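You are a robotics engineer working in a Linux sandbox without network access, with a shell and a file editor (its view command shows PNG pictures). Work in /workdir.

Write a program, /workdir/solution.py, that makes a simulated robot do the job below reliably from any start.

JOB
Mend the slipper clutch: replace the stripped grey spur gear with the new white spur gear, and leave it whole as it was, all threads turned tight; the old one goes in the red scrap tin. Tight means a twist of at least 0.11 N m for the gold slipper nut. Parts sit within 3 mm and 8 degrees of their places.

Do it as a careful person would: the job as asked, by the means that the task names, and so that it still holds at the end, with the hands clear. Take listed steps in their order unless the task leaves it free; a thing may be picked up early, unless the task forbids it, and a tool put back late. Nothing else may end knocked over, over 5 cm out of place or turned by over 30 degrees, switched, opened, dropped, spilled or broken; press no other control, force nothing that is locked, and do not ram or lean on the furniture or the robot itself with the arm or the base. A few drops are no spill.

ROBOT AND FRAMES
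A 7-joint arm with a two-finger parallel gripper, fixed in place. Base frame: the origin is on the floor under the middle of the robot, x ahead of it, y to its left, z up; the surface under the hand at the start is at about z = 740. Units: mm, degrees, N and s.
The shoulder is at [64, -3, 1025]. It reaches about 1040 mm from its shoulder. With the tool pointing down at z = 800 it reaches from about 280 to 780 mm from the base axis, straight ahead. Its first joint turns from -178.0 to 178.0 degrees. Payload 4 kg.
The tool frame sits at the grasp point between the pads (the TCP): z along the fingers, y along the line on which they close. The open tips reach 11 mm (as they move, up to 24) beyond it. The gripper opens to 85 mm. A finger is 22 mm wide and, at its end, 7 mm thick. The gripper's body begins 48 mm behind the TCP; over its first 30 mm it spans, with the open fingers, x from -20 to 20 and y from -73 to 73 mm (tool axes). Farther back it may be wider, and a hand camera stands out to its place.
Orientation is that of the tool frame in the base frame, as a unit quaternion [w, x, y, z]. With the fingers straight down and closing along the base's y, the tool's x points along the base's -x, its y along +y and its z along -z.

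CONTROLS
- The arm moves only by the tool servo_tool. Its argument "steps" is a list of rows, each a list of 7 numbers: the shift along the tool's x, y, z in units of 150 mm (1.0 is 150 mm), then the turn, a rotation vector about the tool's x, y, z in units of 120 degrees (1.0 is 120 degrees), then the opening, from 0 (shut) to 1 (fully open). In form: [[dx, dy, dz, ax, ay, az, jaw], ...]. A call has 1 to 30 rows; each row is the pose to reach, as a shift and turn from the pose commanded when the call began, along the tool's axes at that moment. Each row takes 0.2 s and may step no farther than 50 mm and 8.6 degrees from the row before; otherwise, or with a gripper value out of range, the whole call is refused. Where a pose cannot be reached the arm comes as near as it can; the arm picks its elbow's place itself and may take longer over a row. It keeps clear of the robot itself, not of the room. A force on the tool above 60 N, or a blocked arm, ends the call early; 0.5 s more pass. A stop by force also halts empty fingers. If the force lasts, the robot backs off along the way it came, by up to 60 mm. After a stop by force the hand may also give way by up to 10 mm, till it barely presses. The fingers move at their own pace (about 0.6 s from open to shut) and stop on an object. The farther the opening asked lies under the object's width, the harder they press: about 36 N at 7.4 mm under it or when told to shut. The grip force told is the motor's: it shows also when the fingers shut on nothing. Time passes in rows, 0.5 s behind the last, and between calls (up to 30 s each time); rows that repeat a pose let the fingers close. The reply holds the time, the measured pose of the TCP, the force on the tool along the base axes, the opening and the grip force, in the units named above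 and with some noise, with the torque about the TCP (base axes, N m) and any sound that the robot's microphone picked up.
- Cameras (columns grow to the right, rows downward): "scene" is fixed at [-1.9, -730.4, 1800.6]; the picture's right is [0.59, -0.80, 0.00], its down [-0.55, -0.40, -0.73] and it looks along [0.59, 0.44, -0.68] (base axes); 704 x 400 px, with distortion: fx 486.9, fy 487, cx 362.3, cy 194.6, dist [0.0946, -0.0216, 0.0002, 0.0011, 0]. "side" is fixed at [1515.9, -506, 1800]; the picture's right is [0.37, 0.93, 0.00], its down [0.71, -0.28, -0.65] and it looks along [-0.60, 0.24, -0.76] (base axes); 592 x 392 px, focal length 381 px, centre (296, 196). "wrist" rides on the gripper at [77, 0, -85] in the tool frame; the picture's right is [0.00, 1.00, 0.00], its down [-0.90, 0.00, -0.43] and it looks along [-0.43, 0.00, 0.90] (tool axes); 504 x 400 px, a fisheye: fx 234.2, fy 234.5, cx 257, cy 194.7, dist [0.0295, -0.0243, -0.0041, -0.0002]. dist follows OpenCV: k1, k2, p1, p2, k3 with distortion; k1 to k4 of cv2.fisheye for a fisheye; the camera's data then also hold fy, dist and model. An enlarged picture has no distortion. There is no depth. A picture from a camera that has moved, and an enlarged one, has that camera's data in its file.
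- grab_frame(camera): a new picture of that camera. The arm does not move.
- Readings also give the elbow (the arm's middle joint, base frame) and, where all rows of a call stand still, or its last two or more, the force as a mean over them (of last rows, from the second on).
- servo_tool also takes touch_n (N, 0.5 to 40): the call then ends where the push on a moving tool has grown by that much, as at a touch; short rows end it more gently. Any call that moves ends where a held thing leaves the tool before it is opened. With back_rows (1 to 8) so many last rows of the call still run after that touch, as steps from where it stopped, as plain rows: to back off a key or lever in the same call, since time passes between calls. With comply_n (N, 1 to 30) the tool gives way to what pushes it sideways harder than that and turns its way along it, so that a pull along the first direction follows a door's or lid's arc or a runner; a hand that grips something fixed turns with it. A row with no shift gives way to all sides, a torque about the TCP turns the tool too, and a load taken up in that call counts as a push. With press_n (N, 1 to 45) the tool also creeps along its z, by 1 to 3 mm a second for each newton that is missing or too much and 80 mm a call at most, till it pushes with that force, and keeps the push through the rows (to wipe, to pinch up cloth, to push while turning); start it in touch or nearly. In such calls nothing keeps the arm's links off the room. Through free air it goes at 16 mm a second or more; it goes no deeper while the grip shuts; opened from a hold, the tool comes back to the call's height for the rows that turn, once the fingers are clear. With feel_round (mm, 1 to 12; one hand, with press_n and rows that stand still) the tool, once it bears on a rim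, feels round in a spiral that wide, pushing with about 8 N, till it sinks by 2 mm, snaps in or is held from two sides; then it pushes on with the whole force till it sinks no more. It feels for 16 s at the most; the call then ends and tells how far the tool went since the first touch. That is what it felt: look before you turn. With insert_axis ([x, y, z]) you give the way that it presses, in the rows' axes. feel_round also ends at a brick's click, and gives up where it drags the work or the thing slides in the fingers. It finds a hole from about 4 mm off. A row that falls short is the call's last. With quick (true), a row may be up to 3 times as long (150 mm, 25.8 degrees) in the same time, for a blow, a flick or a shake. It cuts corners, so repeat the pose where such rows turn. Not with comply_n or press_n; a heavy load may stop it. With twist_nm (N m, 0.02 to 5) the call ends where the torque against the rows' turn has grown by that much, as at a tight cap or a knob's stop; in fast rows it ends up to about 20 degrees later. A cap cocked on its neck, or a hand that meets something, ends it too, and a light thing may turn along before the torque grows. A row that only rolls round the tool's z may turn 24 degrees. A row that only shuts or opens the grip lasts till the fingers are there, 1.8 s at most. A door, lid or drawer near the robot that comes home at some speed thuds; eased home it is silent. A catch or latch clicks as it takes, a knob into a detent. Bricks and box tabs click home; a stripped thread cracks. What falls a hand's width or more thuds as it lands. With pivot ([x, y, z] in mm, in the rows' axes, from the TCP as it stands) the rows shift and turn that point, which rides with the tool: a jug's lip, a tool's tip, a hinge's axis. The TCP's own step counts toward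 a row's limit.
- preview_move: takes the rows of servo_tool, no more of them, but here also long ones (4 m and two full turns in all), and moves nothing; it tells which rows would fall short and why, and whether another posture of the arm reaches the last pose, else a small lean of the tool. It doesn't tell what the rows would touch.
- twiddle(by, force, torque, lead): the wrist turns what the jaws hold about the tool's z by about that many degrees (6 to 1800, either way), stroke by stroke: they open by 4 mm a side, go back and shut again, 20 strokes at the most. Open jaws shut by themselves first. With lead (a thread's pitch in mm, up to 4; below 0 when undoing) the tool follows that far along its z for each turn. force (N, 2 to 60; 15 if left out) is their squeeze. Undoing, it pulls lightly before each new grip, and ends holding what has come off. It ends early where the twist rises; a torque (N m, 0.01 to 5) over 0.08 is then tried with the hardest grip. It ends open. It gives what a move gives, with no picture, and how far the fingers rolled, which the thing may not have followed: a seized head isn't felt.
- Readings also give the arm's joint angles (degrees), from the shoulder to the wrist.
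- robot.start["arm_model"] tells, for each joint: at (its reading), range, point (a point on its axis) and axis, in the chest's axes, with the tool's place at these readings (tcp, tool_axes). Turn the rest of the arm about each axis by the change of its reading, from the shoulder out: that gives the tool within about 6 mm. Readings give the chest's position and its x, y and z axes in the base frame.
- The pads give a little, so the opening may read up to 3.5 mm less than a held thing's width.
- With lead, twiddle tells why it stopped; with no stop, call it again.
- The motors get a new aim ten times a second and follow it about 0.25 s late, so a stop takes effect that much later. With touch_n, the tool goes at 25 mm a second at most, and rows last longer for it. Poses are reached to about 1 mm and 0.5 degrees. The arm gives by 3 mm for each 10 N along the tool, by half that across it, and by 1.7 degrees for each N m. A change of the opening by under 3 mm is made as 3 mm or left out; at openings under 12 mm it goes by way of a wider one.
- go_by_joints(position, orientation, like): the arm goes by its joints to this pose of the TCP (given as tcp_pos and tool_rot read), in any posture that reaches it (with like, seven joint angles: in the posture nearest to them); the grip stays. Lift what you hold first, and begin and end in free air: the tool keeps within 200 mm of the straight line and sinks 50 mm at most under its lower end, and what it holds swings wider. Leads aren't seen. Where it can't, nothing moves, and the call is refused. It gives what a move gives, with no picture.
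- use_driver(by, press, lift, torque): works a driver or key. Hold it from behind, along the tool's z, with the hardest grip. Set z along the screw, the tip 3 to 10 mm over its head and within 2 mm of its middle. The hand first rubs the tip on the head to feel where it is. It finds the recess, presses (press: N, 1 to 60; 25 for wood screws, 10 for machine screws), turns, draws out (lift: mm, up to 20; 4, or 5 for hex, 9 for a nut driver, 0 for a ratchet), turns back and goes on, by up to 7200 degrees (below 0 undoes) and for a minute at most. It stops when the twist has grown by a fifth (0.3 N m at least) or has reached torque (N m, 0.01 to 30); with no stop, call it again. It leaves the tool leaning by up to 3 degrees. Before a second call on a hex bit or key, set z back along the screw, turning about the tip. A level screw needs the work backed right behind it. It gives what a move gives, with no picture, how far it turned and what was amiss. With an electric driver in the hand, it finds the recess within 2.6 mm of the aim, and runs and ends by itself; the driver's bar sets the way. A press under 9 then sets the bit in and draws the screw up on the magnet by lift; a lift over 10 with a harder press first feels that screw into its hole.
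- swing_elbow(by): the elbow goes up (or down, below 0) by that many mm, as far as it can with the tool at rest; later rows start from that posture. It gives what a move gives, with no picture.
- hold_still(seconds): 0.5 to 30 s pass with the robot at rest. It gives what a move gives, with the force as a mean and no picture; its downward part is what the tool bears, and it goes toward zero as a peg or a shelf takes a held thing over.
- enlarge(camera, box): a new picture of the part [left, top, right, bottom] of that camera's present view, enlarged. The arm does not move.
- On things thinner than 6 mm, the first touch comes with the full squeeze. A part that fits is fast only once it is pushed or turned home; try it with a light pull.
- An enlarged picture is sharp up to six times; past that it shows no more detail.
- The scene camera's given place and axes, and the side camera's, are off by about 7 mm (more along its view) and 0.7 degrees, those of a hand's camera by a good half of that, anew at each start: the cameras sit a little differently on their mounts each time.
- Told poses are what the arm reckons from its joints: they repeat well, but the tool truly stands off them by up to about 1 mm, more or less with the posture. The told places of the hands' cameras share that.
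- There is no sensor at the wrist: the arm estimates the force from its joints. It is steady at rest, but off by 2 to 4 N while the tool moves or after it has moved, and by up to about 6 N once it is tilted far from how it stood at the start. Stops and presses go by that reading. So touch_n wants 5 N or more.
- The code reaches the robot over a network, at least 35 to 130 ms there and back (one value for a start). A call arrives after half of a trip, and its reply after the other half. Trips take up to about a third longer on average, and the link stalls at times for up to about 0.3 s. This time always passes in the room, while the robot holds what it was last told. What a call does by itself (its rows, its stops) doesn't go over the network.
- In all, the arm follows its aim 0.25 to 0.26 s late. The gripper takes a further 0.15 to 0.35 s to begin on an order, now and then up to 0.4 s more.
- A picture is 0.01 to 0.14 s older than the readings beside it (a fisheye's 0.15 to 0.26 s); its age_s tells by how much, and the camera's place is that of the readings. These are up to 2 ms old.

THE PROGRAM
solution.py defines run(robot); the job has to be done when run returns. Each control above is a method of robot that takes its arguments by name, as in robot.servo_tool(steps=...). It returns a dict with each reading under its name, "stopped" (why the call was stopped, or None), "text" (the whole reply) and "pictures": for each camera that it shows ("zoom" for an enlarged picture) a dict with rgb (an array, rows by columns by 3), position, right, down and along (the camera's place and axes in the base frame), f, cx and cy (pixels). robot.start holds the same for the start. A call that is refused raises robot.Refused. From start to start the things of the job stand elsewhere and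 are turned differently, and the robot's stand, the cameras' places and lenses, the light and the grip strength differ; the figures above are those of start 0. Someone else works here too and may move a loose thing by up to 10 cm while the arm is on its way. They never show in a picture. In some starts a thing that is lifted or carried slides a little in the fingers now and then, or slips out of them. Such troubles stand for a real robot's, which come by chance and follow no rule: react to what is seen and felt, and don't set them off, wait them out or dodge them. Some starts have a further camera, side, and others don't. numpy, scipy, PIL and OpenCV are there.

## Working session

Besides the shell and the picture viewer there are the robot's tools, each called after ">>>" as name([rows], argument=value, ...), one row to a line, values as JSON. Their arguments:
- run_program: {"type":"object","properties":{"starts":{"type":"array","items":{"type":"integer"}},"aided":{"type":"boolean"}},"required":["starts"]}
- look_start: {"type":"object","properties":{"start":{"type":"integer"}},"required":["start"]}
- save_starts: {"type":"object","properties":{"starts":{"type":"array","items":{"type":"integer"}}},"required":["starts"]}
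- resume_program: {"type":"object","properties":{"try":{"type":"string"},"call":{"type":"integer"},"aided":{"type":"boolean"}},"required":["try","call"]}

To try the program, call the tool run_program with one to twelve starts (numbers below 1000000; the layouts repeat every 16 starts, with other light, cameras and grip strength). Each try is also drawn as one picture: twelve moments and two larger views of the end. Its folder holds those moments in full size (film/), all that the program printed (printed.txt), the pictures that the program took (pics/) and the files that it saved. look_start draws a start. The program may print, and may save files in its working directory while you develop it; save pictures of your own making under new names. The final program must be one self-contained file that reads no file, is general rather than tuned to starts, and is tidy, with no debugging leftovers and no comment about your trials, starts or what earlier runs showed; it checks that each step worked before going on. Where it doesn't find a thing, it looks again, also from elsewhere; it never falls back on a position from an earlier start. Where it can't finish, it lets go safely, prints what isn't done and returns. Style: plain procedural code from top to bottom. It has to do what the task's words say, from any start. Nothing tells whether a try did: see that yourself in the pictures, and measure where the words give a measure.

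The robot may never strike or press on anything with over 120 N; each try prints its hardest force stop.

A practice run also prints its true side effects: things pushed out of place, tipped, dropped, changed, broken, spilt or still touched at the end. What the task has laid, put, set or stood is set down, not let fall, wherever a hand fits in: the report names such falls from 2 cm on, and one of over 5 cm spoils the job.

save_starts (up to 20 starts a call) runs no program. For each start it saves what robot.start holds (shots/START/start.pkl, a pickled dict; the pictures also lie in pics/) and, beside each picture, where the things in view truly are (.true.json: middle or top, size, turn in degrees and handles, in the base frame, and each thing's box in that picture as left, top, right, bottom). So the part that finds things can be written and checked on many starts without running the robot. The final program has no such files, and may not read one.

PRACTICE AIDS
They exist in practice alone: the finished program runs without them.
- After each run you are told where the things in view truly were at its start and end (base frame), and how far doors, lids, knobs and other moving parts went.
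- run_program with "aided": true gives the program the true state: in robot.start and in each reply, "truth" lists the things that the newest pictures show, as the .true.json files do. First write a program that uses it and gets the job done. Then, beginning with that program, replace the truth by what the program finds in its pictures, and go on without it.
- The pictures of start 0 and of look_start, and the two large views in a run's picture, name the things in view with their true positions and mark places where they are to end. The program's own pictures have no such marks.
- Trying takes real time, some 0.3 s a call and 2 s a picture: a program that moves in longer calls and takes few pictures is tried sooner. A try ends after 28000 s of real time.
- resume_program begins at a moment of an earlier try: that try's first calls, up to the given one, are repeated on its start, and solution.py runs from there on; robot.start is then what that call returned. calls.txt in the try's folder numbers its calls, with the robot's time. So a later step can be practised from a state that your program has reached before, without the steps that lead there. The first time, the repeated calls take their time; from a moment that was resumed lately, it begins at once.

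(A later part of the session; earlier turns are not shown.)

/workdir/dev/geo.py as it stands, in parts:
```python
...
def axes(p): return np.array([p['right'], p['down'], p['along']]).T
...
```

View /workdir/m.png

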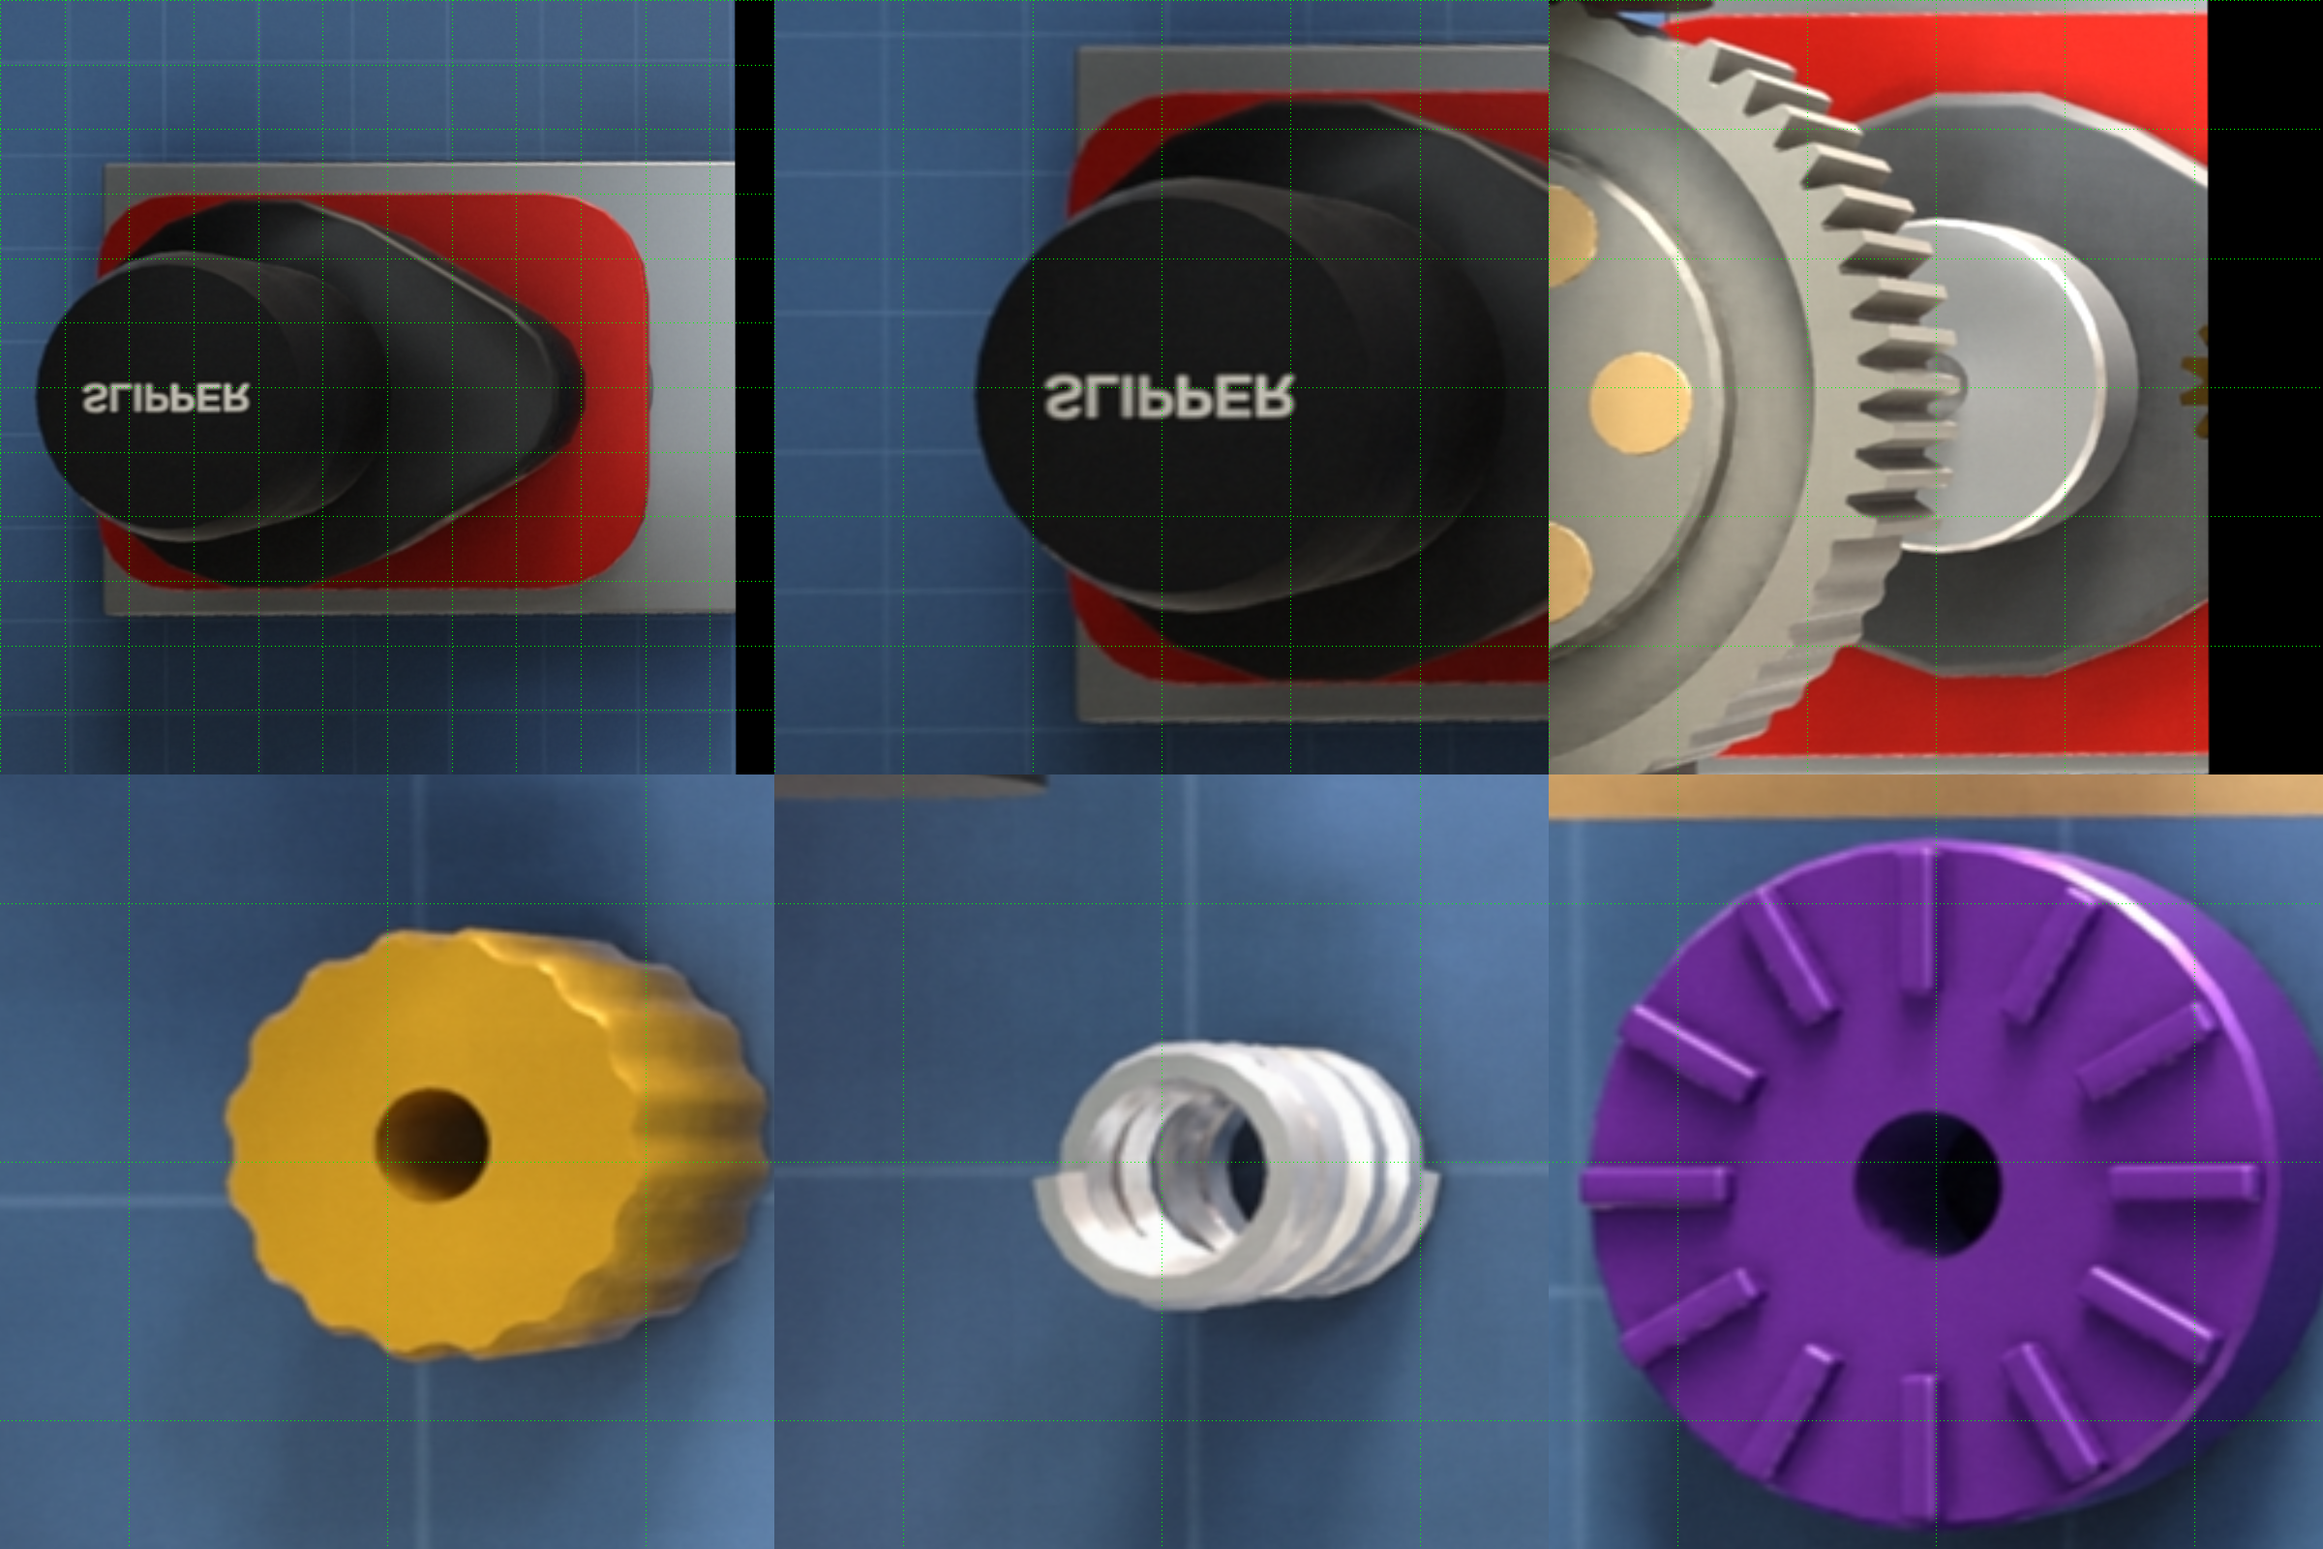

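```bash
mkdir -p /workdir/src && cd /workdir && cat > dev/chroma.py <<'EOF'
import pickle, numpy as np, cv2, json, glob
np.set_printoptions(precision=2, suppress=True, linewidth=170)
def project(pic, P):
    c = (P - pic['position']) @ np.array([pic['right'], pic['down'], pic['along']]).T
    x, y = c[..., 0] / np.maximum(c[..., 2], 1e-3), c[..., 1] / np.maximum(c[..., 2], 1e-3)
    r = np.hypot(x, y) + 1e-9; k = pic.get('dist')
    if pic.get('model') == 'fisheye':
        t = np.arctan(r); s = t * (1 + k[0]*t**2 + k[1]*t**4 + k[2]*t**6 + k[3]*t**8) / r
    elif k is not None: s = 1 + k[0]*r**2 + k[1]*r**4
    else: s = 1
    return np.stack([pic['cx'] + pic['f'] * s * x, pic['cy'] + pic.get('fy', pic['f']) * s * y], -1)
for s in sorted(int(d.split('/')[1]) for d in glob.glob('shots/*')):
    st = pickle.load(open(f'shots/{s}/start.pkl', 'rb'))
    T = {}
    for f in glob.glob(f'shots/{s}/pics/*.true.json'):
        for t in json.load(open(f))['things']:
            if 'centre' in t: T[t['name']] = t
    b = T['blue parts board']; a = np.radians(b['yaw']); R = np.array([[np.cos(a), -np.sin(a)], [np.sin(a), np.cos(a)]])
    line = f'{s} '
    tin = T.get('red scrap tin')
    if tin: line += f"tin {np.round((np.array(tin['centre'][:2]) - b['centre'][:2]) @ R)} {tin['yaw'] - b['yaw']:.0f} t{tin['tilt']} "
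    for cam in ['wrist', 'scene']:
        p = st['pictures'][cam]
        for name, pts in [('blue', [(x, y) for x in range(-230, 231, 20) for y in (-100, -80, 0)]), ('table', [(x, -140) for x in range(-230, 231, 20)])]:
            P = np.c_[np.array(pts) @ R.T + b['centre'][:2], np.full(len(pts), 750)]
            uv = project(p, P).astype(np.float32)
            c = cv2.remap(p['rgb'], uv[None, :, 0], uv[None, :, 1], cv2.INTER_LINEAR)[0].astype(float)
            c = c[c.sum(1) > 120]
            if len(c): m = np.median(c, 0); line += f'| {name} {m / m.sum()} {m.sum():.0f}'
    print(line)
EOF
python dev/chroma.py
```

```text
0 tin [-188.   62.] 0 t0 | blue [0.23 0.33 0.45] 285| table [0.35 0.34 0.32] 592| blue [0.21 0.32 0.47] 213| table [0.35 0.34 0.31] 452
1 tin [-100. -114.] 94 t12 | blue [0.23 0.32 0.45] 352| table [0.33 0.33 0.33] 705| blue [0.2 0.3 0.5] 190| table [0.34 0.33 0.33] 380Traceback (most recent call last):
  File "/workdir/dev/chroma.py", line 18, in <module>
    b = T['blue parts board']; a = np.radians(b['yaw']); R = np.array([[np.cos(a), -np.sin(a)], [np.sin(a), np.cos(a)]])
        ~^^^^^^^^^^^^^^^^^^^^
KeyError: 'blue parts board'
```

>>> save_starts(starts=[16,17,18,19,20,21,22,23,24,25,26,27,28,29,30,31,32,33,34,35])

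```text
shots/16: start.pkl, pics/000_scene.true.json, pics/000_wrist.true.json, pics/000_side.true.json
shots/17: start.pkl, pics/000_scene.true.json, pics/000_wrist.true.json, pics/000_side.true.json
shots/18: start.pkl, pics/000_scene.true.json, pics/000_wrist.true.json, pics/000_side.true.json
shots/19: start.pkl, pics/000_scene.true.json, pics/000_wrist.true.json, pics/000_side.true.json
shots/20: start.pkl, pics/000_scene.true.json, pics/000_wrist.true.json, pics/000_side.true.json
shots/21: start.pkl, pics/000_scene.true.json, pics/000_wrist.true.json, pics/000_side.true.json
shots/22: start.pkl, pics/000_scene.true.json, pics/000_wrist.true.json, pics/000_side.true.json
shots/23: start.pkl, pics/000_scene.true.json, pics/000_wrist.true.json, pics/000_side.true.json
shots/24: start.pkl, pics/000_scene.true.json, pics/000_wrist.true.json, pics/000_side.true.json
shots/25: start.pkl, pics/000_scene.true.json, pics/000_wrist.true.json, pics/000_side.true.json
shots/26: start.pkl, pics/000_scene.true.json, pics/000_wrist.true.json, pics/000_side.true.json
shots/27: start.pkl, pics/000_scene.true.json, pics/000_wrist.true.json, pics/000_side.true.json
shots/28: start.pkl, pics/000_scene.true.json, pics/000_wrist.true.json, pics/000_side.true.json
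shots/29: start.pkl, pics/000_scene.true.json, pics/000_wrist.true.json, pics/000_side.true.json
shots/30: start.pkl, pics/000_scene.true.json, pics/000_wrist.true.json, pics/000_side.true.json
shots/31: start.pkl, pics/000_scene.true.json, pics/000_wrist.true.json, pics/000_side.true.json
shots/32: start.pkl, pics/000_scene.true.json, pics/000_wrist.true.json, pics/000_side.true.json
shots/33: start.pkl, pics/000_scene.true.json, pics/000_wrist.true.json, pics/000_side.true.json
shots/34: start.pkl, pics/000_scene.true.json, pics/000_wrist.true.json, pics/000_side.true.json
shots/35: start.pkl, pics/000_scene.true.json, pics/000_wrist.true.json, pics/000_side.true.json
```

```bash
cd /workdir && cat > dev/truth.py <<'EOF'
import pickle, numpy as np, json, glob
def starts(): return sorted(int(d.split('/')[1]) for d in glob.glob('shots/*'))
def load(s):
    st = pickle.load(open(f'shots/{s}/start.pkl', 'rb')); T = {}
    for f in glob.glob(f'shots/{s}/pics/*.true.json'):
        for t in json.load(open(f))['things']:
            if 'centre' in t: T[t['name']] = t
    for n, off in [('blue parts board', (0, 0)), ('test gearbox', (0, 0)), ('black gear cover', (7, 0)), ('new white spur gear', (-212, -48))]:
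        if n in T:
            a = np.radians(T[n]['yaw']); R = np.array([[np.cos(a), -np.sin(a)], [np.sin(a), np.cos(a)]])
            return st, T, np.array(T[n]['centre'][:2]) - R @ off, T[n]['yaw'], R
    return st, T, None, None, None
EOF
python - <<'EOF'
import re
s=open('/workdir/dev/chroma.py').read()
i=s.index('for s in sorted'); j=s.index("    line = f'{s} '")
s=s[:i]+"import sys; sys.path.insert(0,'dev'); from truth import *\nfor s in starts():\n    st,T,c,yaw,R=load(s)\n    if c is None: print(s,'none'); continue\n    b=dict(centre=c,yaw=yaw)\n"+s[j:].replace("line = f'{s} '","line = f'{s} {c} {yaw} '")
open('/workdir/dev/chroma.py','w').write(s)
EOF
python dev/chroma.py
```

```text
0 [562. 433.] 0.0 tin [-188.   62.] 0 t0 | blue [0.23 0.33 0.45] 285| table [0.35 0.34 0.32] 592| blue [0.21 0.32 0.47] 213| table [0.35 0.34 0.31] 452
1 [739. -56.] -45.0 tin [-100. -114.] 94 t12 | blue [0.23 0.32 0.45] 352| table [0.33 0.33 0.33] 705| blue [0.2 0.3 0.5] 190| table [0.34 0.33 0.33] 380
2 [739.05 -56.05] -45.0 | blue [0.22 0.32 0.46] 293| table [0.34 0.33 0.33] 611| blue [0.22 0.31 0.48] 230| table [0.2  0.32 0.49] 256
3 [ 433. -562.] -90.0 | blue [0.25 0.33 0.42] 366| table [0.34 0.33 0.33] 722| blue [0.24 0.32 0.43] 290| table [0.34 0.33 0.32] 566
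4 [704. -21.] -45.0 tin [-136.   42.] 157 t0 | blue [0.23 0.32 0.45] 350| table [0.33 0.34 0.33] 734| blue [0.24 0.33 0.44] 187| table [0.34 0.34 0.33] 438
5 [ 383. -462.] -90.0 tin [-188.   62.] 0 t0 | blue [0.25 0.32 0.44] 240| table [0.35 0.33 0.32] 487| blue [0.22 0.32 0.46] 258| table [0.35 0.34 0.32] 482
6 [ 433. -562.] -90.0 | blue [0.22 0.33 0.45] 406| table [0.33 0.34 0.34] 761| blue [0.2  0.32 0.48] 239| table [0.32 0.34 0.34] 529
7 [668.05  14.95] -45.0 | blue [0.2  0.32 0.48] 269| table [0.33 0.33 0.33] 580| blue [0.2  0.31 0.48] 226| table [0.34 0.33 0.33] 460
8 [704. -21.] -45.0 tin [-146.   45.] -83 t0 | blue [0.28 0.31 0.41] 318| table [0.33 0.33 0.33] 659| blue [0.37 0.31 0.32] 303| table [0.35 0.33 0.31] 505
9 [ 383. -462.] -90.0 tin [-153.   46.] 69 t0 | blue [0.25 0.32 0.44] 346| table [0.35 0.33 0.32] 698| blue [0.21 0.31 0.48] 238| table [0.33 0.33 0.34] 545
10 [739.05 -56.05] -45.0 | blue [0.25 0.33 0.42] 452| table [0.33 0.33 0.33] 762| blue [0.23 0.32 0.45] 250| table [0.34 0.34 0.32] 554
11 [ 433. -562.] -90.0 | blue [0.22 0.31 0.46] 303| table [0.32 0.33 0.35] 590| blue [0.19 0.31 0.5 ] 200| table [0.39 0.32 0.29] 308
12 [704.  50.] -45.0 tin [-188.   62.] 0 t0 | blue [0.23 0.32 0.45] 305| table [0.34 0.34 0.32] 622| blue [0.22 0.33 0.46] 186| table [0.33 0.34 0.33] 458
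13 [704.  50.] -45.0 tin [-150.   68.] -12 t0 | blue [0.23 0.32 0.44] 362| table [0.33 0.33 0.33] 764| blue [0.21 0.32 0.47] 294| table [0.33 0.34 0.33] 620
14 [ 433. -412.] -90.0 tin [-141.   47.] 225 t0 | blue [0.24 0.32 0.44] 323| table [0.35 0.34 0.32] 655| blue [0.23 0.32 0.45] 194| table [0.35 0.34 0.31] 460
15 [ 383. -462.] -90.0 tin [-188.   62.] 0 t0 | blue [0.25 0.32 0.43] 384| table [0.34 0.33 0.33] 728| blue [0.23 0.34 0.42] 220| table [0.35 0.33 0.32] 520
16 [562. 433.] 0.0 tin [-188.   62.] 0 t0 | blue [0.23 0.32 0.45] 256| table [0.34 0.34 0.32] 545| blue [0.2  0.32 0.47] 205| table [0.34 0.34 0.32] 469
17 [739. -56.] -45.0 tin [-100. -114.] 94 t12 | blue [0.24 0.32 0.44] 340| table [0.35 0.33 0.32] 669| blue [0.22 0.32 0.47] 219| table [0.35 0.33 0.32] 440
18 [739. -56.] -45.0 tin [-164.   35.] 176 t0 | blue [0.24 0.32 0.44] 307| table [0.35 0.33 0.32] 620| blue [0.23 0.34 0.44] 213| table [0.34 0.34 0.32] 520
19 [ 433. -562.] -90.0 tin [-134.   63.] 260 t0 | blue [0.23 0.33 0.44] 318| table [0.34 0.34 0.32] 662| blue [0.24 0.31 0.45] 191| table [0.35 0.34 0.31] 454
20 [704. -21.] -45.0 | blue [0.21 0.31 0.48] 258| table [0.34 0.33 0.33] 555| blue [0.21 0.32 0.48] 187| table [0.34 0.33 0.33] 450
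21 [ 383. -462.] -90.0 tin [-188.   62.] 0 t0 | blue [0.23 0.32 0.45] 366| table [0.33 0.34 0.33] 714| blue [0.22 0.33 0.45] 240| table [0.35 0.34 0.31] 468
22 [ 433. -562.] -90.0 | blue [0.26 0.32 0.41] 428| table [0.33 0.34 0.33] 761| blue [0.22 0.32 0.45] 223| table [0.35 0.34 0.31] 477
23 [668.05  14.95] -45.0 tin [-132.   68.] 184 t0 | blue [0.24 0.32 0.44] 329| table [0.35 0.33 0.32] 650| blue [0.25 0.3  0.45] 253| table [0.34 0.33 0.33] 550
24 [704. -21.] -45.0 tin [-146.   45.] -83 t0 | blue [0.23 0.32 0.45] 326| table [0.34 0.34 0.33] 649| blue [0.22 0.32 0.46] 226| table [0.34 0.34 0.32] 498
25 [ 383. -462.] -90.0 tin [-153.   46.] 69 t0 | blue [0.23 0.32 0.45] 356| table [0.33 0.33 0.34] 698| blue [0.22 0.32 0.46] 230| table [0.34 0.33 0.33] 540
26 [739.05 -56.05] -45.0 | blue [0.23 0.33 0.44] 336| table [0.35 0.34 0.32] 703| blue [0.23 0.32 0.45] 210| table [0.39 0.33 0.27] 384
27 [ 433. -562.] -90.0 | blue [0.23 0.33 0.45] 300| table [0.33 0.34 0.33] 602| blue [0.25 0.31 0.43] 245| table [0.34 0.34 0.32] 513
28 [704.  50.] -45.0 tin [-188.   62.] 0 t0 | blue [0.25 0.31 0.44] 340| table [0.34 0.33 0.33] 744| blue [0.2  0.31 0.49] 188| table [0.34 0.33 0.33] 438
29 [704.  50.] -45.0 tin [-150.   68.] -12 t0 | blue [0.23 0.32 0.45] 330| table [0.33 0.33 0.33] 632| blue [0.2  0.33 0.46] 235| table [0.33 0.34 0.33] 532
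30 [ 433. -412.] -90.0 | blue [0.24 0.32 0.44] 403| table [0.33 0.33 0.33] 728| blue [0.21 0.32 0.46] 288| table [0.34 0.34 0.33] 593
31 [ 383. -462.] -90.0 tin [-188.   62.] 0 t0 | blue [0.25 0.33 0.42] 342| table [0.34 0.34 0.32] 692| blue [0.23 0.33 0.45] 246| table [0.36 0.33 0.31] 558
32 [562. 433.] 0.0 tin [-188.   62.] 0 t0 | blue [0.24 0.33 0.43] 318| table [0.33 0.33 0.33] 650| blue [0.24 0.33 0.43] 246| table [0.36 0.33 0.31] 569
33 [739. -56.] -45.0 tin [-100. -114.] 94 t12 | blue [0.23 0.32 0.45] 334| table [0.33 0.34 0.33] 652| blue [0.22 0.31 0.47] 232| table [0.34 0.33 0.32] 524
34 [739.05 -55.05] -45.0 tin [-163.   35.] 176 t0 | blue [0.24 0.32 0.43] 321| table [0.34 0.34 0.33] 662| blue [0.21 0.32 0.48] 222| table [0.34 0.34 0.32] 463
35 [ 433. -562.] -90.0 tin [-134.   63.] 260 t0 | blue [0.23 0.31 0.46] 360| table [0.33 0.33 0.34] 726| blue [0.21 0.31 0.48] 239| table [0.34 0.33 0.33] 520
```

```bash
cd /workdir && cat > src/10_head.py <<'EOF'
"""Mend the slipper clutch: the stripped spur gear goes in the scrap tin, the new one on the shaft.

Lengths are in mm and angles in degrees, in the robot's base frame. A place is [x, y, z, yaw]: the middle of a
thing's foot and its turn about the vertical. The hand's yaw is the direction in which its camera stands out.
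"""
import cv2
import numpy as np
from scipy.optimize import least_squares
from scipy.spatial.transform import Rotation

TABLE_Z, BOARD_Z, BOSS_Z, MOUNT_Z, SHAFT_TOP = 740.0, 750.0, 758.0, 818.0, 859.0
SURVEY_Z, TRAVEL_Z = 1000.0, 905.0
PAD_CIRCLE = 10.0
PITCH, TWIST = 0.8, 0.15

# seat: height of the foot on the gearbox; grip: height of the TCP over the foot; width: as the fingers read it.
PARTS = {
    'cover': dict(seat=818.0, height=50.0, radius=41.0, grip=50.0, width=34.5, colour='bare'),
    'nut': dict(seat=852.0, height=10.0, radius=8.2, grip=25.5, width=16.5, colour='gold'),
    'spring': dict(seat=840.0, height=12.0, radius=5.2, grip=27.0, width=10.9, colour='bare'),
    'plate': dict(seat=834.0, height=5.6, radius=13.4, grip=25.0, width=26.9, colour='purple'),
    'old gear': dict(seat=828.0, height=6.0, radius=22.5, grip=21.0, width=44.6, colour='cork'),
    'new gear': dict(seat=828.0, height=6.0, radius=22.5, grip=21.0, width=44.6, colour='cork'),
}

S = {}


EOF
cat > src/20_geom.py <<'EOF'
# ---------------------------------------------------------------- shapes

def spin(points, yaw):
    c, s = np.cos(np.radians(yaw)), np.sin(np.radians(yaw))
    return np.asarray(points, float) @ np.array([[c, s], [-s, c]])


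def wrap(angle, period=360.0):
    return (angle + period / 2) % period - period / 2


def apart(a, b):
    return float(np.hypot(a[0] - b[0], a[1] - b[1]))


def beside(place, x, y):
    """The point at x, y in a place's own axes."""
    return np.asarray(place[:2]) + spin([x, y], place[3])


def circle(radius, x=0.0, y=0.0, corners=48):
    a = np.arange(corners) * 2 * np.pi / corners
    return np.c_[x + radius * np.cos(a), y + radius * np.sin(a)]


def oblong(x0, x1, half_width, rounding=0.0):
    return np.vstack([circle(rounding, x, y * (half_width - rounding))
                      for x in (x0 + rounding, x1 - rounding) for y in (-1, 1)])


def body(name):
    """A thing's shape as convex prisms: (outline, bottom, top) over its foot."""
    if name == 'board':
        return [(oblong(-240, 240, 110), 0, 0)]
    if name == 'mount':
        return [(oblong(-35.2, 50.0, 30.5, 15), 0, 0)]
    if name == 'tin':
        return [(oblong(-45, 45, 40, 8), 14, 18)]
    if name == 'lettering':
        return [(oblong(-9.6, 9.6, 1.7), 0, 0)]
    if name == 'pads':
        return [(circle(2.6, x, y), 0, 0) for x, y in circle(PAD_CIRCLE, corners=6)]
    if name == 'cover':
        return [(np.vstack([circle(26.5), circle(11, 30)]), 0, 23), (circle(17), 23, 50)]
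    return [(circle(PARTS[name]['radius']), 0, PARTS[name]['height'])]


EOF
cat > src/30_vision.py <<'EOF'
# ---------------------------------------------------------------- pictures

def camera_axes(pic):
    return np.array([pic['right'], pic['down'], pic['along']], float).T


def project(pic, points):
    c = (np.asarray(points, float) - pic['position']) @ camera_axes(pic)
    flat = c[..., :2] / np.maximum(c[..., 2:], 1e-3)
    r = np.linalg.norm(flat, axis=-1, keepdims=True) + 1e-9
    k = pic.get('dist')
    if pic.get('model') == 'fisheye':
        t = np.arctan(r)
        flat = flat * t * np.polyval([*k[::-1], 1], t * t) / r
    elif k is not None:
        flat = flat * np.polyval([k[4], k[1], k[0], 1], np.minimum(r, 1.2) ** 2)
    return flat * [pic['f'], pic.get('fy') or pic['f']] + [pic['cx'], pic['cy']]


def corrected(pic, mount):
    """The hand camera's picture with the measured shift and turn of its mount."""
    turn = Rotation.from_rotvec(pic['tool'] @ mount[3:], degrees=True).as_matrix()
    right, down, along = (turn @ camera_axes(pic)).T
    return dict(pic, position=pic['position'] + pic['tool'] @ mount[:3], right=right, down=down, along=along)


def ramp(value, low, high):
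    return np.clip((value - low) / (high - low), 0, 1)


def tone(pic, colour):
    """How much each pixel is of a colour, from 0 to 1."""
    rgb = cv2.GaussianBlur(np.asarray(pic['rgb'], np.float32), (0, 0), 0.8)
    light = rgb.sum(2)
    r, g, b = np.moveaxis(rgb / (light[..., None] + 15), 2, 0)
    blue = ramp(b - r, 0.04, 0.14) * ramp(g - r, -0.02, 0.03)
    if colour == 'board':
        pale = ramp(abs(b - r), 0.1, 0.06) * ramp(light, 200, 350)
        return 0.5 + 0.5 * blue * ramp(light, 80, 150) * ramp(b - g, 0.27, 0.21) - 0.5 * pale
    if colour == 'bare':
        return 1 - blue
    if colour == 'red':
        return ramp(r - np.maximum(g, b), 0.05, 0.3)
    if colour == 'gold':
        return ramp(np.minimum(r, g) - b, 0.05, 0.22)
    if colour == 'purple':
        return ramp(np.minimum(r, b) - g, 0.0, 0.1)
    if colour == 'cork':
        return ramp(r - b, -0.05, 0.3)
    return np.log1p(light / 30) / 2


def top_view(pic, image, middle, z, half, res, unseen=0.5):
    """An image of that picture's pixels laid out on the level z: 2 half + 1 cells each way, res mm apart."""
    steps = np.arange(-half, half + 1) * res
    x, y = np.meshgrid(middle[0] + steps, middle[1] + steps)
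    uv = np.clip(project(pic, np.dstack([x, y, np.full_like(x, z)])), -9, 9999).astype(np.float32)
    return cv2.remap(image.astype(np.float32), uv[..., 0], uv[..., 1], cv2.INTER_LINEAR, borderValue=unseen)


def shadows(pic, name, place, z):
    """The outlines that a thing at a place shows to the camera, on the level z and from the place's middle."""
    eye = np.asarray(pic['position'])
    return [np.vstack([eye[:2] + (spin(outline, place[3]) + place[:2] - eye[:2]) * (eye[2] - z) / (eye[2] - place[2] - h)
                       for h in (bottom, top)]) - place[:2] for outline, bottom, top in body(name)]


def paint(outlines, half, res):
    mask = np.zeros((2 * half + 1, 2 * half + 1), np.uint8)
    for outline in outlines:
        cv2.fillConvexPoly(mask, cv2.convexHull(np.round((outline / res + half) * 16).astype(np.int32)), 1, shift=4)
    return mask


def summit(values, i):
    """The offset of the true peak from the highest sample."""
    if not 0 < i < len(values) - 1:
        return 0.0
    a, b, c = values[i - 1:i + 2]
    return float((c - a) / (2 * (2 * b - a - c) + 1e-12))


def match(pic, image, name, guess, reach, res, inner, outer, turns=(0,)):
    """The place near a guess where a band inside the thing's outline stands out most from a band around it.

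    Gives the place and that contrast.
    """
    guess = np.asarray(guess, float)
    z = guess[2] + max(top for _, _, top in body(name)) / 2
    outlines = [shadows(pic, name, guess + [0, 0, 0, turn], z) for turn in turns]
    half = int((max(abs(o).max() for each in outlines for o in each) + outer) / res) + 2
    span = int(reach / res) + 1
    view = top_view(pic, image, guess, z, half + span, res)
    found = []
    for each in outlines:
        mask = paint(each, half, res)
        inside = mask * (cv2.distanceTransform(mask, cv2.DIST_L2, 5) <= inner / res)
        around = (1 - mask) * (cv2.distanceTransform(1 - mask, cv2.DIST_L2, 5) <= outer / res)
        score = cv2.matchTemplate(view, (inside / inside.sum() - around / around.sum()).astype(np.float32), cv2.TM_CCORR)
        row, col = np.unravel_index(score.argmax(), score.shape)
        found.append((score[row, col], col + summit(score[row], col), row + summit(score[:, col], row)))
    scores = [f[0] for f in found]
    best = int(np.argmax(scores))
    turn = turns[best] + (summit(scores, best) * (turns[1] - turns[0]) if len(turns) > 1 else 0)
    return guess + [(found[best][1] - span) * res, (found[best][2] - span) * res, 0, turn], float(scores[best])


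EOF
cat > dev/t_board.py <<'EOF'
import sys, time; sys.path.insert(0, 'dev')
from truth import *
for f in ['10_head', '20_geom', '30_vision']: exec(open(f'src/{f}.py').read())
np.set_printoptions(precision=2, suppress=True, linewidth=170)
for s in starts():
    st, T, c, yaw, R = load(s); line = f'{s:3d} '
    t = time.time()
    for cam, p in st['pictures'].items():
        pl, sc = match(p, tone(p, 'board'), 'board', [250, 0, 750, 0], 800, 8, 200, 40, np.arange(-90, 90, 5))
        line += f'| {cam} {sc:.2f} d {apart(pl, c):4.0f} a {wrap(pl[3] - yaw, 180):4.0f} '
    print(line, round(time.time() - t, 1))
EOF
python dev/t_board.py
```

```text
  0 | scene 0.71 d    9 a    0 | wrist 0.64 d    2 a   -1 | side 0.56 d   15 a   -0  0.3
  1 | scene 0.39 d   69 a   -0 | wrist 0.60 d    9 a    1 | side 0.46 d   12 a   -0  0.2
  2 | scene 0.52 d   60 a    1 | wrist 0.58 d    9 a    1 | side 0.68 d    7 a    1  0.2
  3 | scene 0.71 d   15 a   -5 | wrist 0.43 d   11 a    0 | side 0.64 d   12 a    0  0.2
  4 | scene 0.43 d   25 a   -0 | wrist 0.68 d    4 a    0 | side 0.55 d   21 a    0  0.2
  5 | scene 0.71 d   20 a    0 | wrist 0.68 d   10 a    0 | side 0.56 d   30 a    0  0.2
  6 | scene 0.68 d   28 a    0 | wrist 0.68 d    7 a    0 | side 0.64 d    5 a    0  0.2
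  7 | scene 0.61 d   50 a    0 | wrist 0.69 d   11 a   -0 | side 0.54 d   20 a   -0  0.2
  8 | scene 0.49 d   37 a   -2 | wrist 0.57 d    5 a   -0 | side 0.47 d   58 a   -1  0.2
  9 | scene 0.64 d   20 a    0 | wrist 0.65 d    9 a    0 | side 0.44 d   29 a    0  0.2
 10 | scene 0.52 d   46 a   -2 | wrist 0.57 d   10 a   -0 | side 0.72 d    6 a   -0  0.2
 11 | scene 0.71 d   36 a    0 | wrist 0.59 d    5 a    0 | side 0.74 d   12 a    0  0.2
 12 | scene 0.53 d   21 a   -1 | wrist 0.63 d    5 a    0 | side 0.55 d   49 a   -2  0.2
 13 | scene 0.70 d   27 a   -1 | wrist 0.53 d   13 a   -1 | side 0.76 d    6 a    0  0.2
 14 | scene 0.45 d   28 a    0 | wrist 0.57 d   13 a    0 | side 0.45 d   10 a    0  0.2
 15 | scene 0.55 d   41 a    0 | wrist 0.58 d    2 a    0 | side 0.50 d   16 a    0  0.3
 16 | scene 0.63 d   20 a    0 | wrist 0.57 d   11 a    1 | side 0.46 d   24 a   -1  0.3
 17 | scene 0.65 d   45 a    1 | wrist 0.63 d    5 a    1 | side 0.72 d   17 a    1  0.3
 18 | scene 0.48 d   48 a   -0 | wrist 0.58 d   14 a   -1 | side 0.43 d   42 a   -1  0.2
 19 | scene 0.61 d   24 a    0 | wrist 0.72 d    4 a    0 | side 0.72 d    9 a    0  0.2
 20 | scene 0.53 d   20 a    0 | wrist 0.68 d   18 a   -0 | side 0.62 d   16 a    1  0.2
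 21 | scene 0.72 d   33 a    0 | wrist 0.78 d    6 a    0 | side 0.66 d   19 a    0  0.2
 22 | scene 0.65 d   20 a    0 | wrist 0.43 d    7 a    0 | side 0.47 d   46 a    0  0.2
 23 | scene 0.59 d   26 a   -1 | wrist 0.54 d    3 a    0 | side 0.60 d   20 a   -1  0.3
 24 | scene 0.70 d   32 a   -0 | wrist 0.63 d   16 a   -1 | side 0.76 d   12 a    0  0.3
 25 | scene 0.59 d   67 a    0 | wrist 0.64 d    4 a    0 | side 0.58 d   69 a    0  0.3
 26 | scene 0.45 d   36 a   -1 | wrist 0.64 d   10 a    0 | side 0.46 d   74 a   -4  0.3
 27 | scene 0.72 d   20 a    0 | wrist 0.58 d    9 a    0 | side 0.55 d   15 a    0  0.3
 28 | scene 0.66 d    9 a   -0 | wrist 0.56 d   15 a   -1 | side 0.51 d   54 a   -2  0.3
 29 | scene 0.47 d   13 a   -0 | wrist 0.65 d   18 a   -1 | side 0.58 d   15 a   -0  0.3
 30 | scene 0.65 d    7 a    0 | wrist 0.59 d    8 a    0 | side 0.55 d   25 a    8  0.2
 31 | scene 0.66 d   20 a    0 | wrist 0.63 d   11 a    0 | side 0.67 d   23 a    0  0.3
 32 | scene 0.60 d   31 a   -1 | wrist 0.67 d    9 a    1 | side 0.70 d   30 a    0  0.2
 33 | scene 0.64 d   15 a    0 | wrist 0.62 d   25 a    0 | side 0.61 d    9 a    0  0.3
 34 | scene 0.44 d   33 a   -0 | wrist 0.62 d   13 a   -0 | side 0.64 d   12 a   -0  0.2
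 35 | scene 0.40 d   27 a   -5 | wrist 0.72 d    6 a    0 | side 0.45 d   19 a    0  0.2
```

```bash
cd /workdir && cat > src/35_detect.py <<'EOF'
def closely(pic, colour, name, guess, reach, inner, outer, turns=(0,), res=0.2):
    """A rough match within reach of the guess, then a fine one on the edge. Gives the place and the rough contrast."""
    image = tone(pic, colour)
    place, contrast = match(pic, image, name, guess, reach, max(0.4, reach / 100), inner, outer, turns)
    fine_turns = (0,) if len(turns) == 1 else np.arange(-3, 3.1) * (turns[1] - turns[0]) / 4
    return match(pic, image, name, place, 2 + reach / 50, res, min(inner, 7 * res), min(outer, 7 * res), fine_turns)[0], contrast


def patch_moments(pic, image, middle, z, radius):
    """The middle and the long axis of what stands out on a small round patch."""
    res = 0.1
    half = int(radius / res)
    view = top_view(pic, image, middle, z, half, res)
    inside = paint([circle(radius)], half, res) > 0
    low, high = np.percentile(view[inside], [8, 95])
    m = cv2.moments((ramp(view, 0.7 * low + 0.3 * high, 0.3 * low + 0.7 * high + 1e-6) * inside).astype(np.float32))
    weight = m['m00'] + 1e-9
    return (np.asarray(middle[:2]) + (np.array([m['m10'], m['m01']]) / weight - half) * res,
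            np.degrees(np.arctan2(2 * m['mu11'], m['mu20'] - m['mu02'])) / 2)


def see_pads(pic, guess, reach):
    """A gear's place and the middles of its six cork pads, or None."""
    image = tone(pic, 'cork')
    top = np.asarray(guess, float) + [0, 0, PARTS['new gear']['height'], 0]
    place, contrast = match(pic, image, 'pads', top, reach, max(0.3, reach / 200), 3, 1.6, np.arange(-30, 30, 5))
    if contrast < 0.12:
        return None
    pads = np.array([[*patch_moments(pic, image, beside(place, x, y), top[2], 4.2)[0], top[2]]
                     for x, y in circle(PAD_CIRCLE, corners=6)])
    return np.array([place[0], place[1], guess[2], place[3]]), pads


def see_lettering(pic, guess, reach):
    """The cover's place from the white word on its top, or None."""
    image = tone(pic, 'light')
    top = np.asarray(guess, float) + [0, 0, PARTS['cover']['height'], 0]
    place, contrast = match(pic, image, 'lettering', top, reach, 0.3, 2, 4, np.arange(-24, 25, 4))
    if contrast < 0.15:
        return None
    xy, yaw = patch_moments(pic, image, place, top[2], 12.0)
    return np.array([*xy, guess[2], place[3] + wrap(yaw - place[3], 180)])


EOF
cat > dev/lib.py <<'EOF'
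import sys, time, pickle, glob, json; sys.path.insert(0, 'dev')
for f in sorted(glob.glob('src/*.py')): exec(open(f).read())
np.set_printoptions(precision=2, suppress=True, linewidth=190)
EOF
cat > dev/t_fine.py <<'EOF'
exec(open('dev/lib.py').read())
M = {0: [-2.93,1.89,7.68,-0.24,0.42,-0.03], 1: [-5.03,-2.55,1.57,-0.14,-0.04,0.01], 2: [-4.35,-2.05,6.35,-0.53,0.13,0], 3: [4.85,1.88,-6.63,-0.41,0.24,-0.02], 5: [0,-1.36,-0.89,-0.05,0.21,0], 7: [-4.44,-1.75,2.11,-0.19,0.13,0.01]}
def L(f, s=0):
    p = pickle.load(open(f'runs/{f}.pkl','rb')); p['tool'] = p['R']; return corrected(p, np.array(M[s]))
AA = {0: (562, 433, 0), 1: (739, -56, -45), 2: (739, -56, -45), 3: (433, -562, -90), 5: (383, -462, -90), 7: (668, 15, -45)}
for s, A in AA.items():
    for v in ['c0', 'c1']:
        p = L(f'014_start{s}/{v}', s); t = time.time()
        g = np.array([A[0], A[1], 818, A[2]], float)
        m, c = closely(p, 'red', 'mount', g + [3, -4, 0, 2], 15, 5, 3, np.arange(-12, 13, 3))
        l = see_lettering(p, m, 8)
        print(s, v, m - g, round(c, 2), 'letter', spin(l[:2] - m[:2], -m[3]), round(l[3] - m[3], 2), round(time.time() - t, 2))
g = np.array([562, 433, 818, 0.])
for v in ['nut_above', 'spr_over', 'spr_up', 'spr2_above', 'spr2_fitted', 'pl_over', 'pl_up', 'pl2_above', 'pl2_fitted', 'old_over', 'old_up', 'new_above', 'new_fitted', 'end', 'tight0', 'cov_on']:
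    p = L('011_start0/' + v)
    m, c = closely(p, 'red', 'mount', g + [3, -4, 0, 2], 15, 5, 3, np.arange(-12, 13, 3)); line = f'{v:12s} {m - g} {c:.2f}'
    if v in ('old_over', 'new_fitted', 'pl_up', 'pl2_above'):
        r = see_pads(p, g + [0, 0, 10, 0], 10); line += f' pads {r[0] - g}'
    if v in ('spr_over', 'spr_up', 'spr2_above', 'spr2_fitted', 'pl_over', 'pl2_fitted', 'tight0'):
        r = closely(p, 'purple', 'plate', g + [0, 0, 16, 0], 10, 4, 3); line += f' plate {r[0] - g} {r[1]:.2f}'
    if v in ('tight0',):
        r = closely(p, 'gold', 'nut', g + [0, 0, 34, 0], 10, 9, 3); line += f' nut {r[0] - g} {r[1]:.2f}'
    print(line)
for n, xy, vs in [('nut', (450, 440), ['nut_down', 'nut_left', 'nut2_over', 'nut2_grip']), ('spring', (450, 500), ['spr_down', 'spr_left', 'spr2_over', 'spr2_grip']), ('plate', (620, 340), ['pl_down', 'pl_left', 'pl2_over', 'pl2_grip'])]:
    for v in vs:
        p = L('011_start0/' + v); g = np.array([*xy, 750, 0.])
        r = closely(p, PARTS[n]['colour'], n, g, 15, 14, 3); print(v, r[0] - g, round(r[1], 2), p['tcp'] - g[:3])
for n, vs in [('nut', ['nut2_up', 'nut_above', 'nut_on']), ('spring', ['spr_up', 'spr2_up', 'spr2_above']), ('plate', ['pl_up', 'pl2_up', 'pl2_above'])]:
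    for v in vs:
        p = L('011_start0/' + v); g = np.array([*p['tcp'], 0]) - [0, 0, PARTS[n]['grip'], 0]
        r = closely(p, PARTS[n]['colour'], n, g, 6, 14, 3); print(v, r[0] - g, round(r[1], 2))
for v in ['cov_left', 'cov2_over']:
    p = L('011_start0/' + v); g = np.array([440, 365, 750, 0.])
    r = closely(p, 'bare', 'cover', g, 15, 10, 5, np.arange(-30, 31, 5)); print(v, r[0] - g, round(r[1], 2), see_lettering(p, r[0], 8) - g)
EOF
python dev/t_fine.py; grep -A3 -i 'truth' runs/011_start0/printed.txt | cut -c1-400 | grep truth | sed -n '1,3p;10,14p'
```

```text
0 c0 [ 0.58  0.01  0.   -0.04] 0.59 letter [0.59 0.11] 0.57 0.24
0 c1 [0.39 0.1  0.   1.46] 0.37 letter [-2.7   1.19] -1.12 0.32
1 c0 [ 0.61 -0.07  0.   -0.24] 0.62 letter [ 0.46 -0.01] 0.7 0.31
1 c1 [ 0.59 -0.4   0.   -0.44] 0.46 letter [-0.77 -0.16] 0.78 0.32
2 c0 [ 0.22  0.33  0.   -0.14] 0.62 letter [ 0.78 -0.02] 0.69 0.32
2 c1 [-0.32 -0.6   0.   -0.17] 0.5 letter [0.22 0.1 ] 0.55 0.21
3 c0 [ 0.58 -0.63  0.    0.46] 0.59 letter [0.37 0.08] 0.56 0.24
3 c1 [ 0.18 -0.21  0.    0.49] 0.55 letter [0.86 0.11] 0.42 0.28
5 c0 [-3.26 -0.46  0.    0.03] 0.6 letter [-0.03  0.35] 0.65 0.25
5 c1 [-0.52 -0.42  0.   -0.44] 0.41 letter [-1.34 -0.33] 1.2 0.3
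7 c0 [-0.01  0.32  0.   -0.47] 0.62 letter [0.56 0.13] 0.74 0.25
7 c1 [-0.59 -0.15  0.   -0.43] 0.57 letter [1.27 0.18] 0.49 0.27
nut_above    [-1.64  1.39  0.   -0.29] 0.39
spr_over     [ 1.   -0.16  0.   -0.14] 0.50 plate [ 0.96 -0.59 16.    0.  ] 0.86
spr_up       [-2.63 -0.58  0.   -0.4 ] 0.39 plate [-0.31 -1.04 16.    0.  ] 0.89
spr2_above   [-2.12  0.13  0.    0.04] 0.38 plate [-0.5   0.22 16.    0.  ] 0.88
spr2_fitted  [-0.29 -0.76  0.   -0.06] 0.55 plate [-0.65 -0.44 16.    0.  ] 0.88
pl_over      [-0.18 -0.76  0.   -0.57] 0.56 plate [ 0.11 -1.36 16.    0.  ] 0.88
pl_up        [-2.46 -0.27  0.   -0.31] 0.31 pads [-0.05 -0.6  10.   -0.1 ]
pl2_above    [ 0.03 -0.89  0.   -0.19] 0.31 pads [ 0.34 -0.71 10.   -0.19]
pl2_fitted   [-0.12 -1.01  0.   -0.32] 0.58 plate [-0.46 -0.85 16.    0.  ] 0.90
old_over     [-0.26 -0.58  0.   -0.63] 0.52 pads [-0.05 -0.8  10.   -0.15]
old_up       [-5.7  -0.72  0.   -0.37] 0.28
new_above    [-1.24 -0.37  0.   -0.22] 0.28
new_fitted   [ 0.14 -1.    0.   -0.47] 0.59 pads [ 0.67 -0.85 10.   -0.35]
end          [-1.45 -0.86  0.   -0.  ] 0.39
tight0       [ 0.06 -0.59  0.   -0.21] 0.34 plate [-0.37 -0.38 16.    0.  ] 0.69 nut [-2.34 -0.45 34.    0.  ] 0.92
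cov_on       [-0.18 -0.31  0.   -0.01] 0.35
nut_down [ 1.16 -0.38  0.    0.  ] 0.8 [ 0.3 -0.8 24.7]
nut_left [ 0.94 -0.71  0.    0.  ] 0.86 [-0.4  0.5 64.8]
nut2_over [ 2.12 -0.66  0.    0.  ] 0.85 [ 0.6 -0.1 54.6]
nut2_grip [0.46 0.18 0.   0.  ] 0.82 [ 0.   0.1 25.3]
spr_down [ 2.35 -7.52  0.    0.  ] 0.37 [-0.4 -0.1 26.5]
spr_left [1.1  0.08 0.   0.  ] 0.81 [ 0.3  0.3 67.2]
spr2_over [0.28 0.56 0.   0.  ] 0.83 [-0.3  0.3 57.2]
spr2_grip [ 2.62 -7.25  0.    0.  ] 0.38 [-0.1  0.5 26.9]
pl_down [-0.52  0.41  0.    0.  ] 0.83 [-0.2  0.1 24.8]
pl_left [-1.06 -0.33  0.    0.  ] 0.95 [-0.6 -0.3 65.2]
pl2_over [-0.46  0.83  0.    0.  ] 0.94 [ 0.2  0.1 55.4]
pl2_grip [-0.77  0.29  0.    0.  ] 0.81 [ 0.3  0.2 25.7]
nut2_up [0.49 0.43 0.   0.  ] 0.86
nut_above [-0.36  0.51  0.    0.  ] 0.87
nut_on [0.03 0.13 0.   0.  ] 0.86
spr_up [-0.92  1.5   0.    0.  ] 0.23
spr2_up [ 2.67 -7.46  0.    0.  ] 0.27
spr2_above [-2.46  2.05  0.    0.  ] 0.22
pl_up [-0.2   0.33  0.    0.  ] 0.84
pl2_up [-1.09  0.22  0.    0.  ] 0.83
pl2_above [-0.85  0.09  0.    0.  ] 0.84
cov_left [ 0.26  0.52  0.   -0.75] 0.77 [-0.2   0.67  0.    0.56]
cov2_over [ 1.72 -0.57  0.    2.02] 0.74 [-0.58 -0.33  0.    0.47]
  truth [('r gear', [350.0, 385.0, 761.0], 0.0, 0, [758.0, 764.0]), (' cover', [569.0, 433.0, 843.0], 0.0, 0, [818.0, 868.0])]
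  truth [('r gear', [350.0, 385.0, 761.0], 0.0, 0, [758.0, 764.0]), (' cover', [569.0, 433.0, 843.0], 0.0, 0, [818.0, 868.0])]
  truth [('r gear', [350.0, 385.0, 761.0], 0.0, 0, [758.0, 764.0]), (' cover', [569.0, 434.0, 898.0], 0.0, 0, [873.0, 923.0])]
  truth [('r gear', [350.0, 385.0, 761.0], 0.0, 0, [758.0, 764.0]), (' plate', [562.0, 433.0, 837.0], 0.0, 0, [834.0, 840.0]), ('spring', [562.0, 434.0, 888.0], 0.0, 0, [881.0, 894.0]), ('er nut', [450.0, 440.0, 755.0], 165.0, 0, [750.0, 760.0]), (' cover', [446.0, 365.0, 775.0], 0.0, 0, [750.0, 800.0]), ('r gear', [562.0, 433.0, 831.0], 0.0, 0, [828.0, 834.0])]
  truth [('r gear', [350.0, 385.0, 761.0], 0.0, 0, [758.0, 764.0]), ('spring', [449.0, 501.0, 756.0], 0.0, 0, [750.0, 762.0]), (' cover', [446.0, 365.0, 775.0], 0.0, 0, [750.0, 800.0])]
  truth [('r gear', [350.0, 385.0, 761.0], 0.0, 0, [758.0, 764.0]), ('spring', [449.0, 501.0, 756.0], 0.0, 0, [750.0, 762.0]), (' cover', [446.0, 365.0, 775.0], 0.0, 0, [750.0, 800.0])]
  truth [('r gear', [350.0, 385.0, 761.0], 0.0, 0, [758.0, 764.0]), (' plate', [562.0, 433.0, 837.0], 0.0, 0, [834.0, 840.0]), ('er nut', [450.0, 440.0, 755.0], 165.0, 0, [750.0, 760.0]), (' cover', [446.0, 365.0, 775.0], 0.0, 0, [750.0, 800.0]), ('r gear', [562.0, 433.0, 831.0], 0.0, 0, [828.0, 834.0])]
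  truth [('r gear', [350.0, 385.0, 761.0], 0.0, 0, [758.0, 764.0]), (' plate', [562.0, 433.0, 838.0], 0.0, 0, [834.0, 841.0]), ('er nut', [450.0, 440.0, 755.0], 165.0, 0, [750.0, 760.0]), (' cover', [446.0, 365.0, 775.0], 0.0, 0, [750.0, 800.0]), ('r gear', [562.0, 433.0, 831.0], 0.0, 0, [828.0, 834.0])]
```

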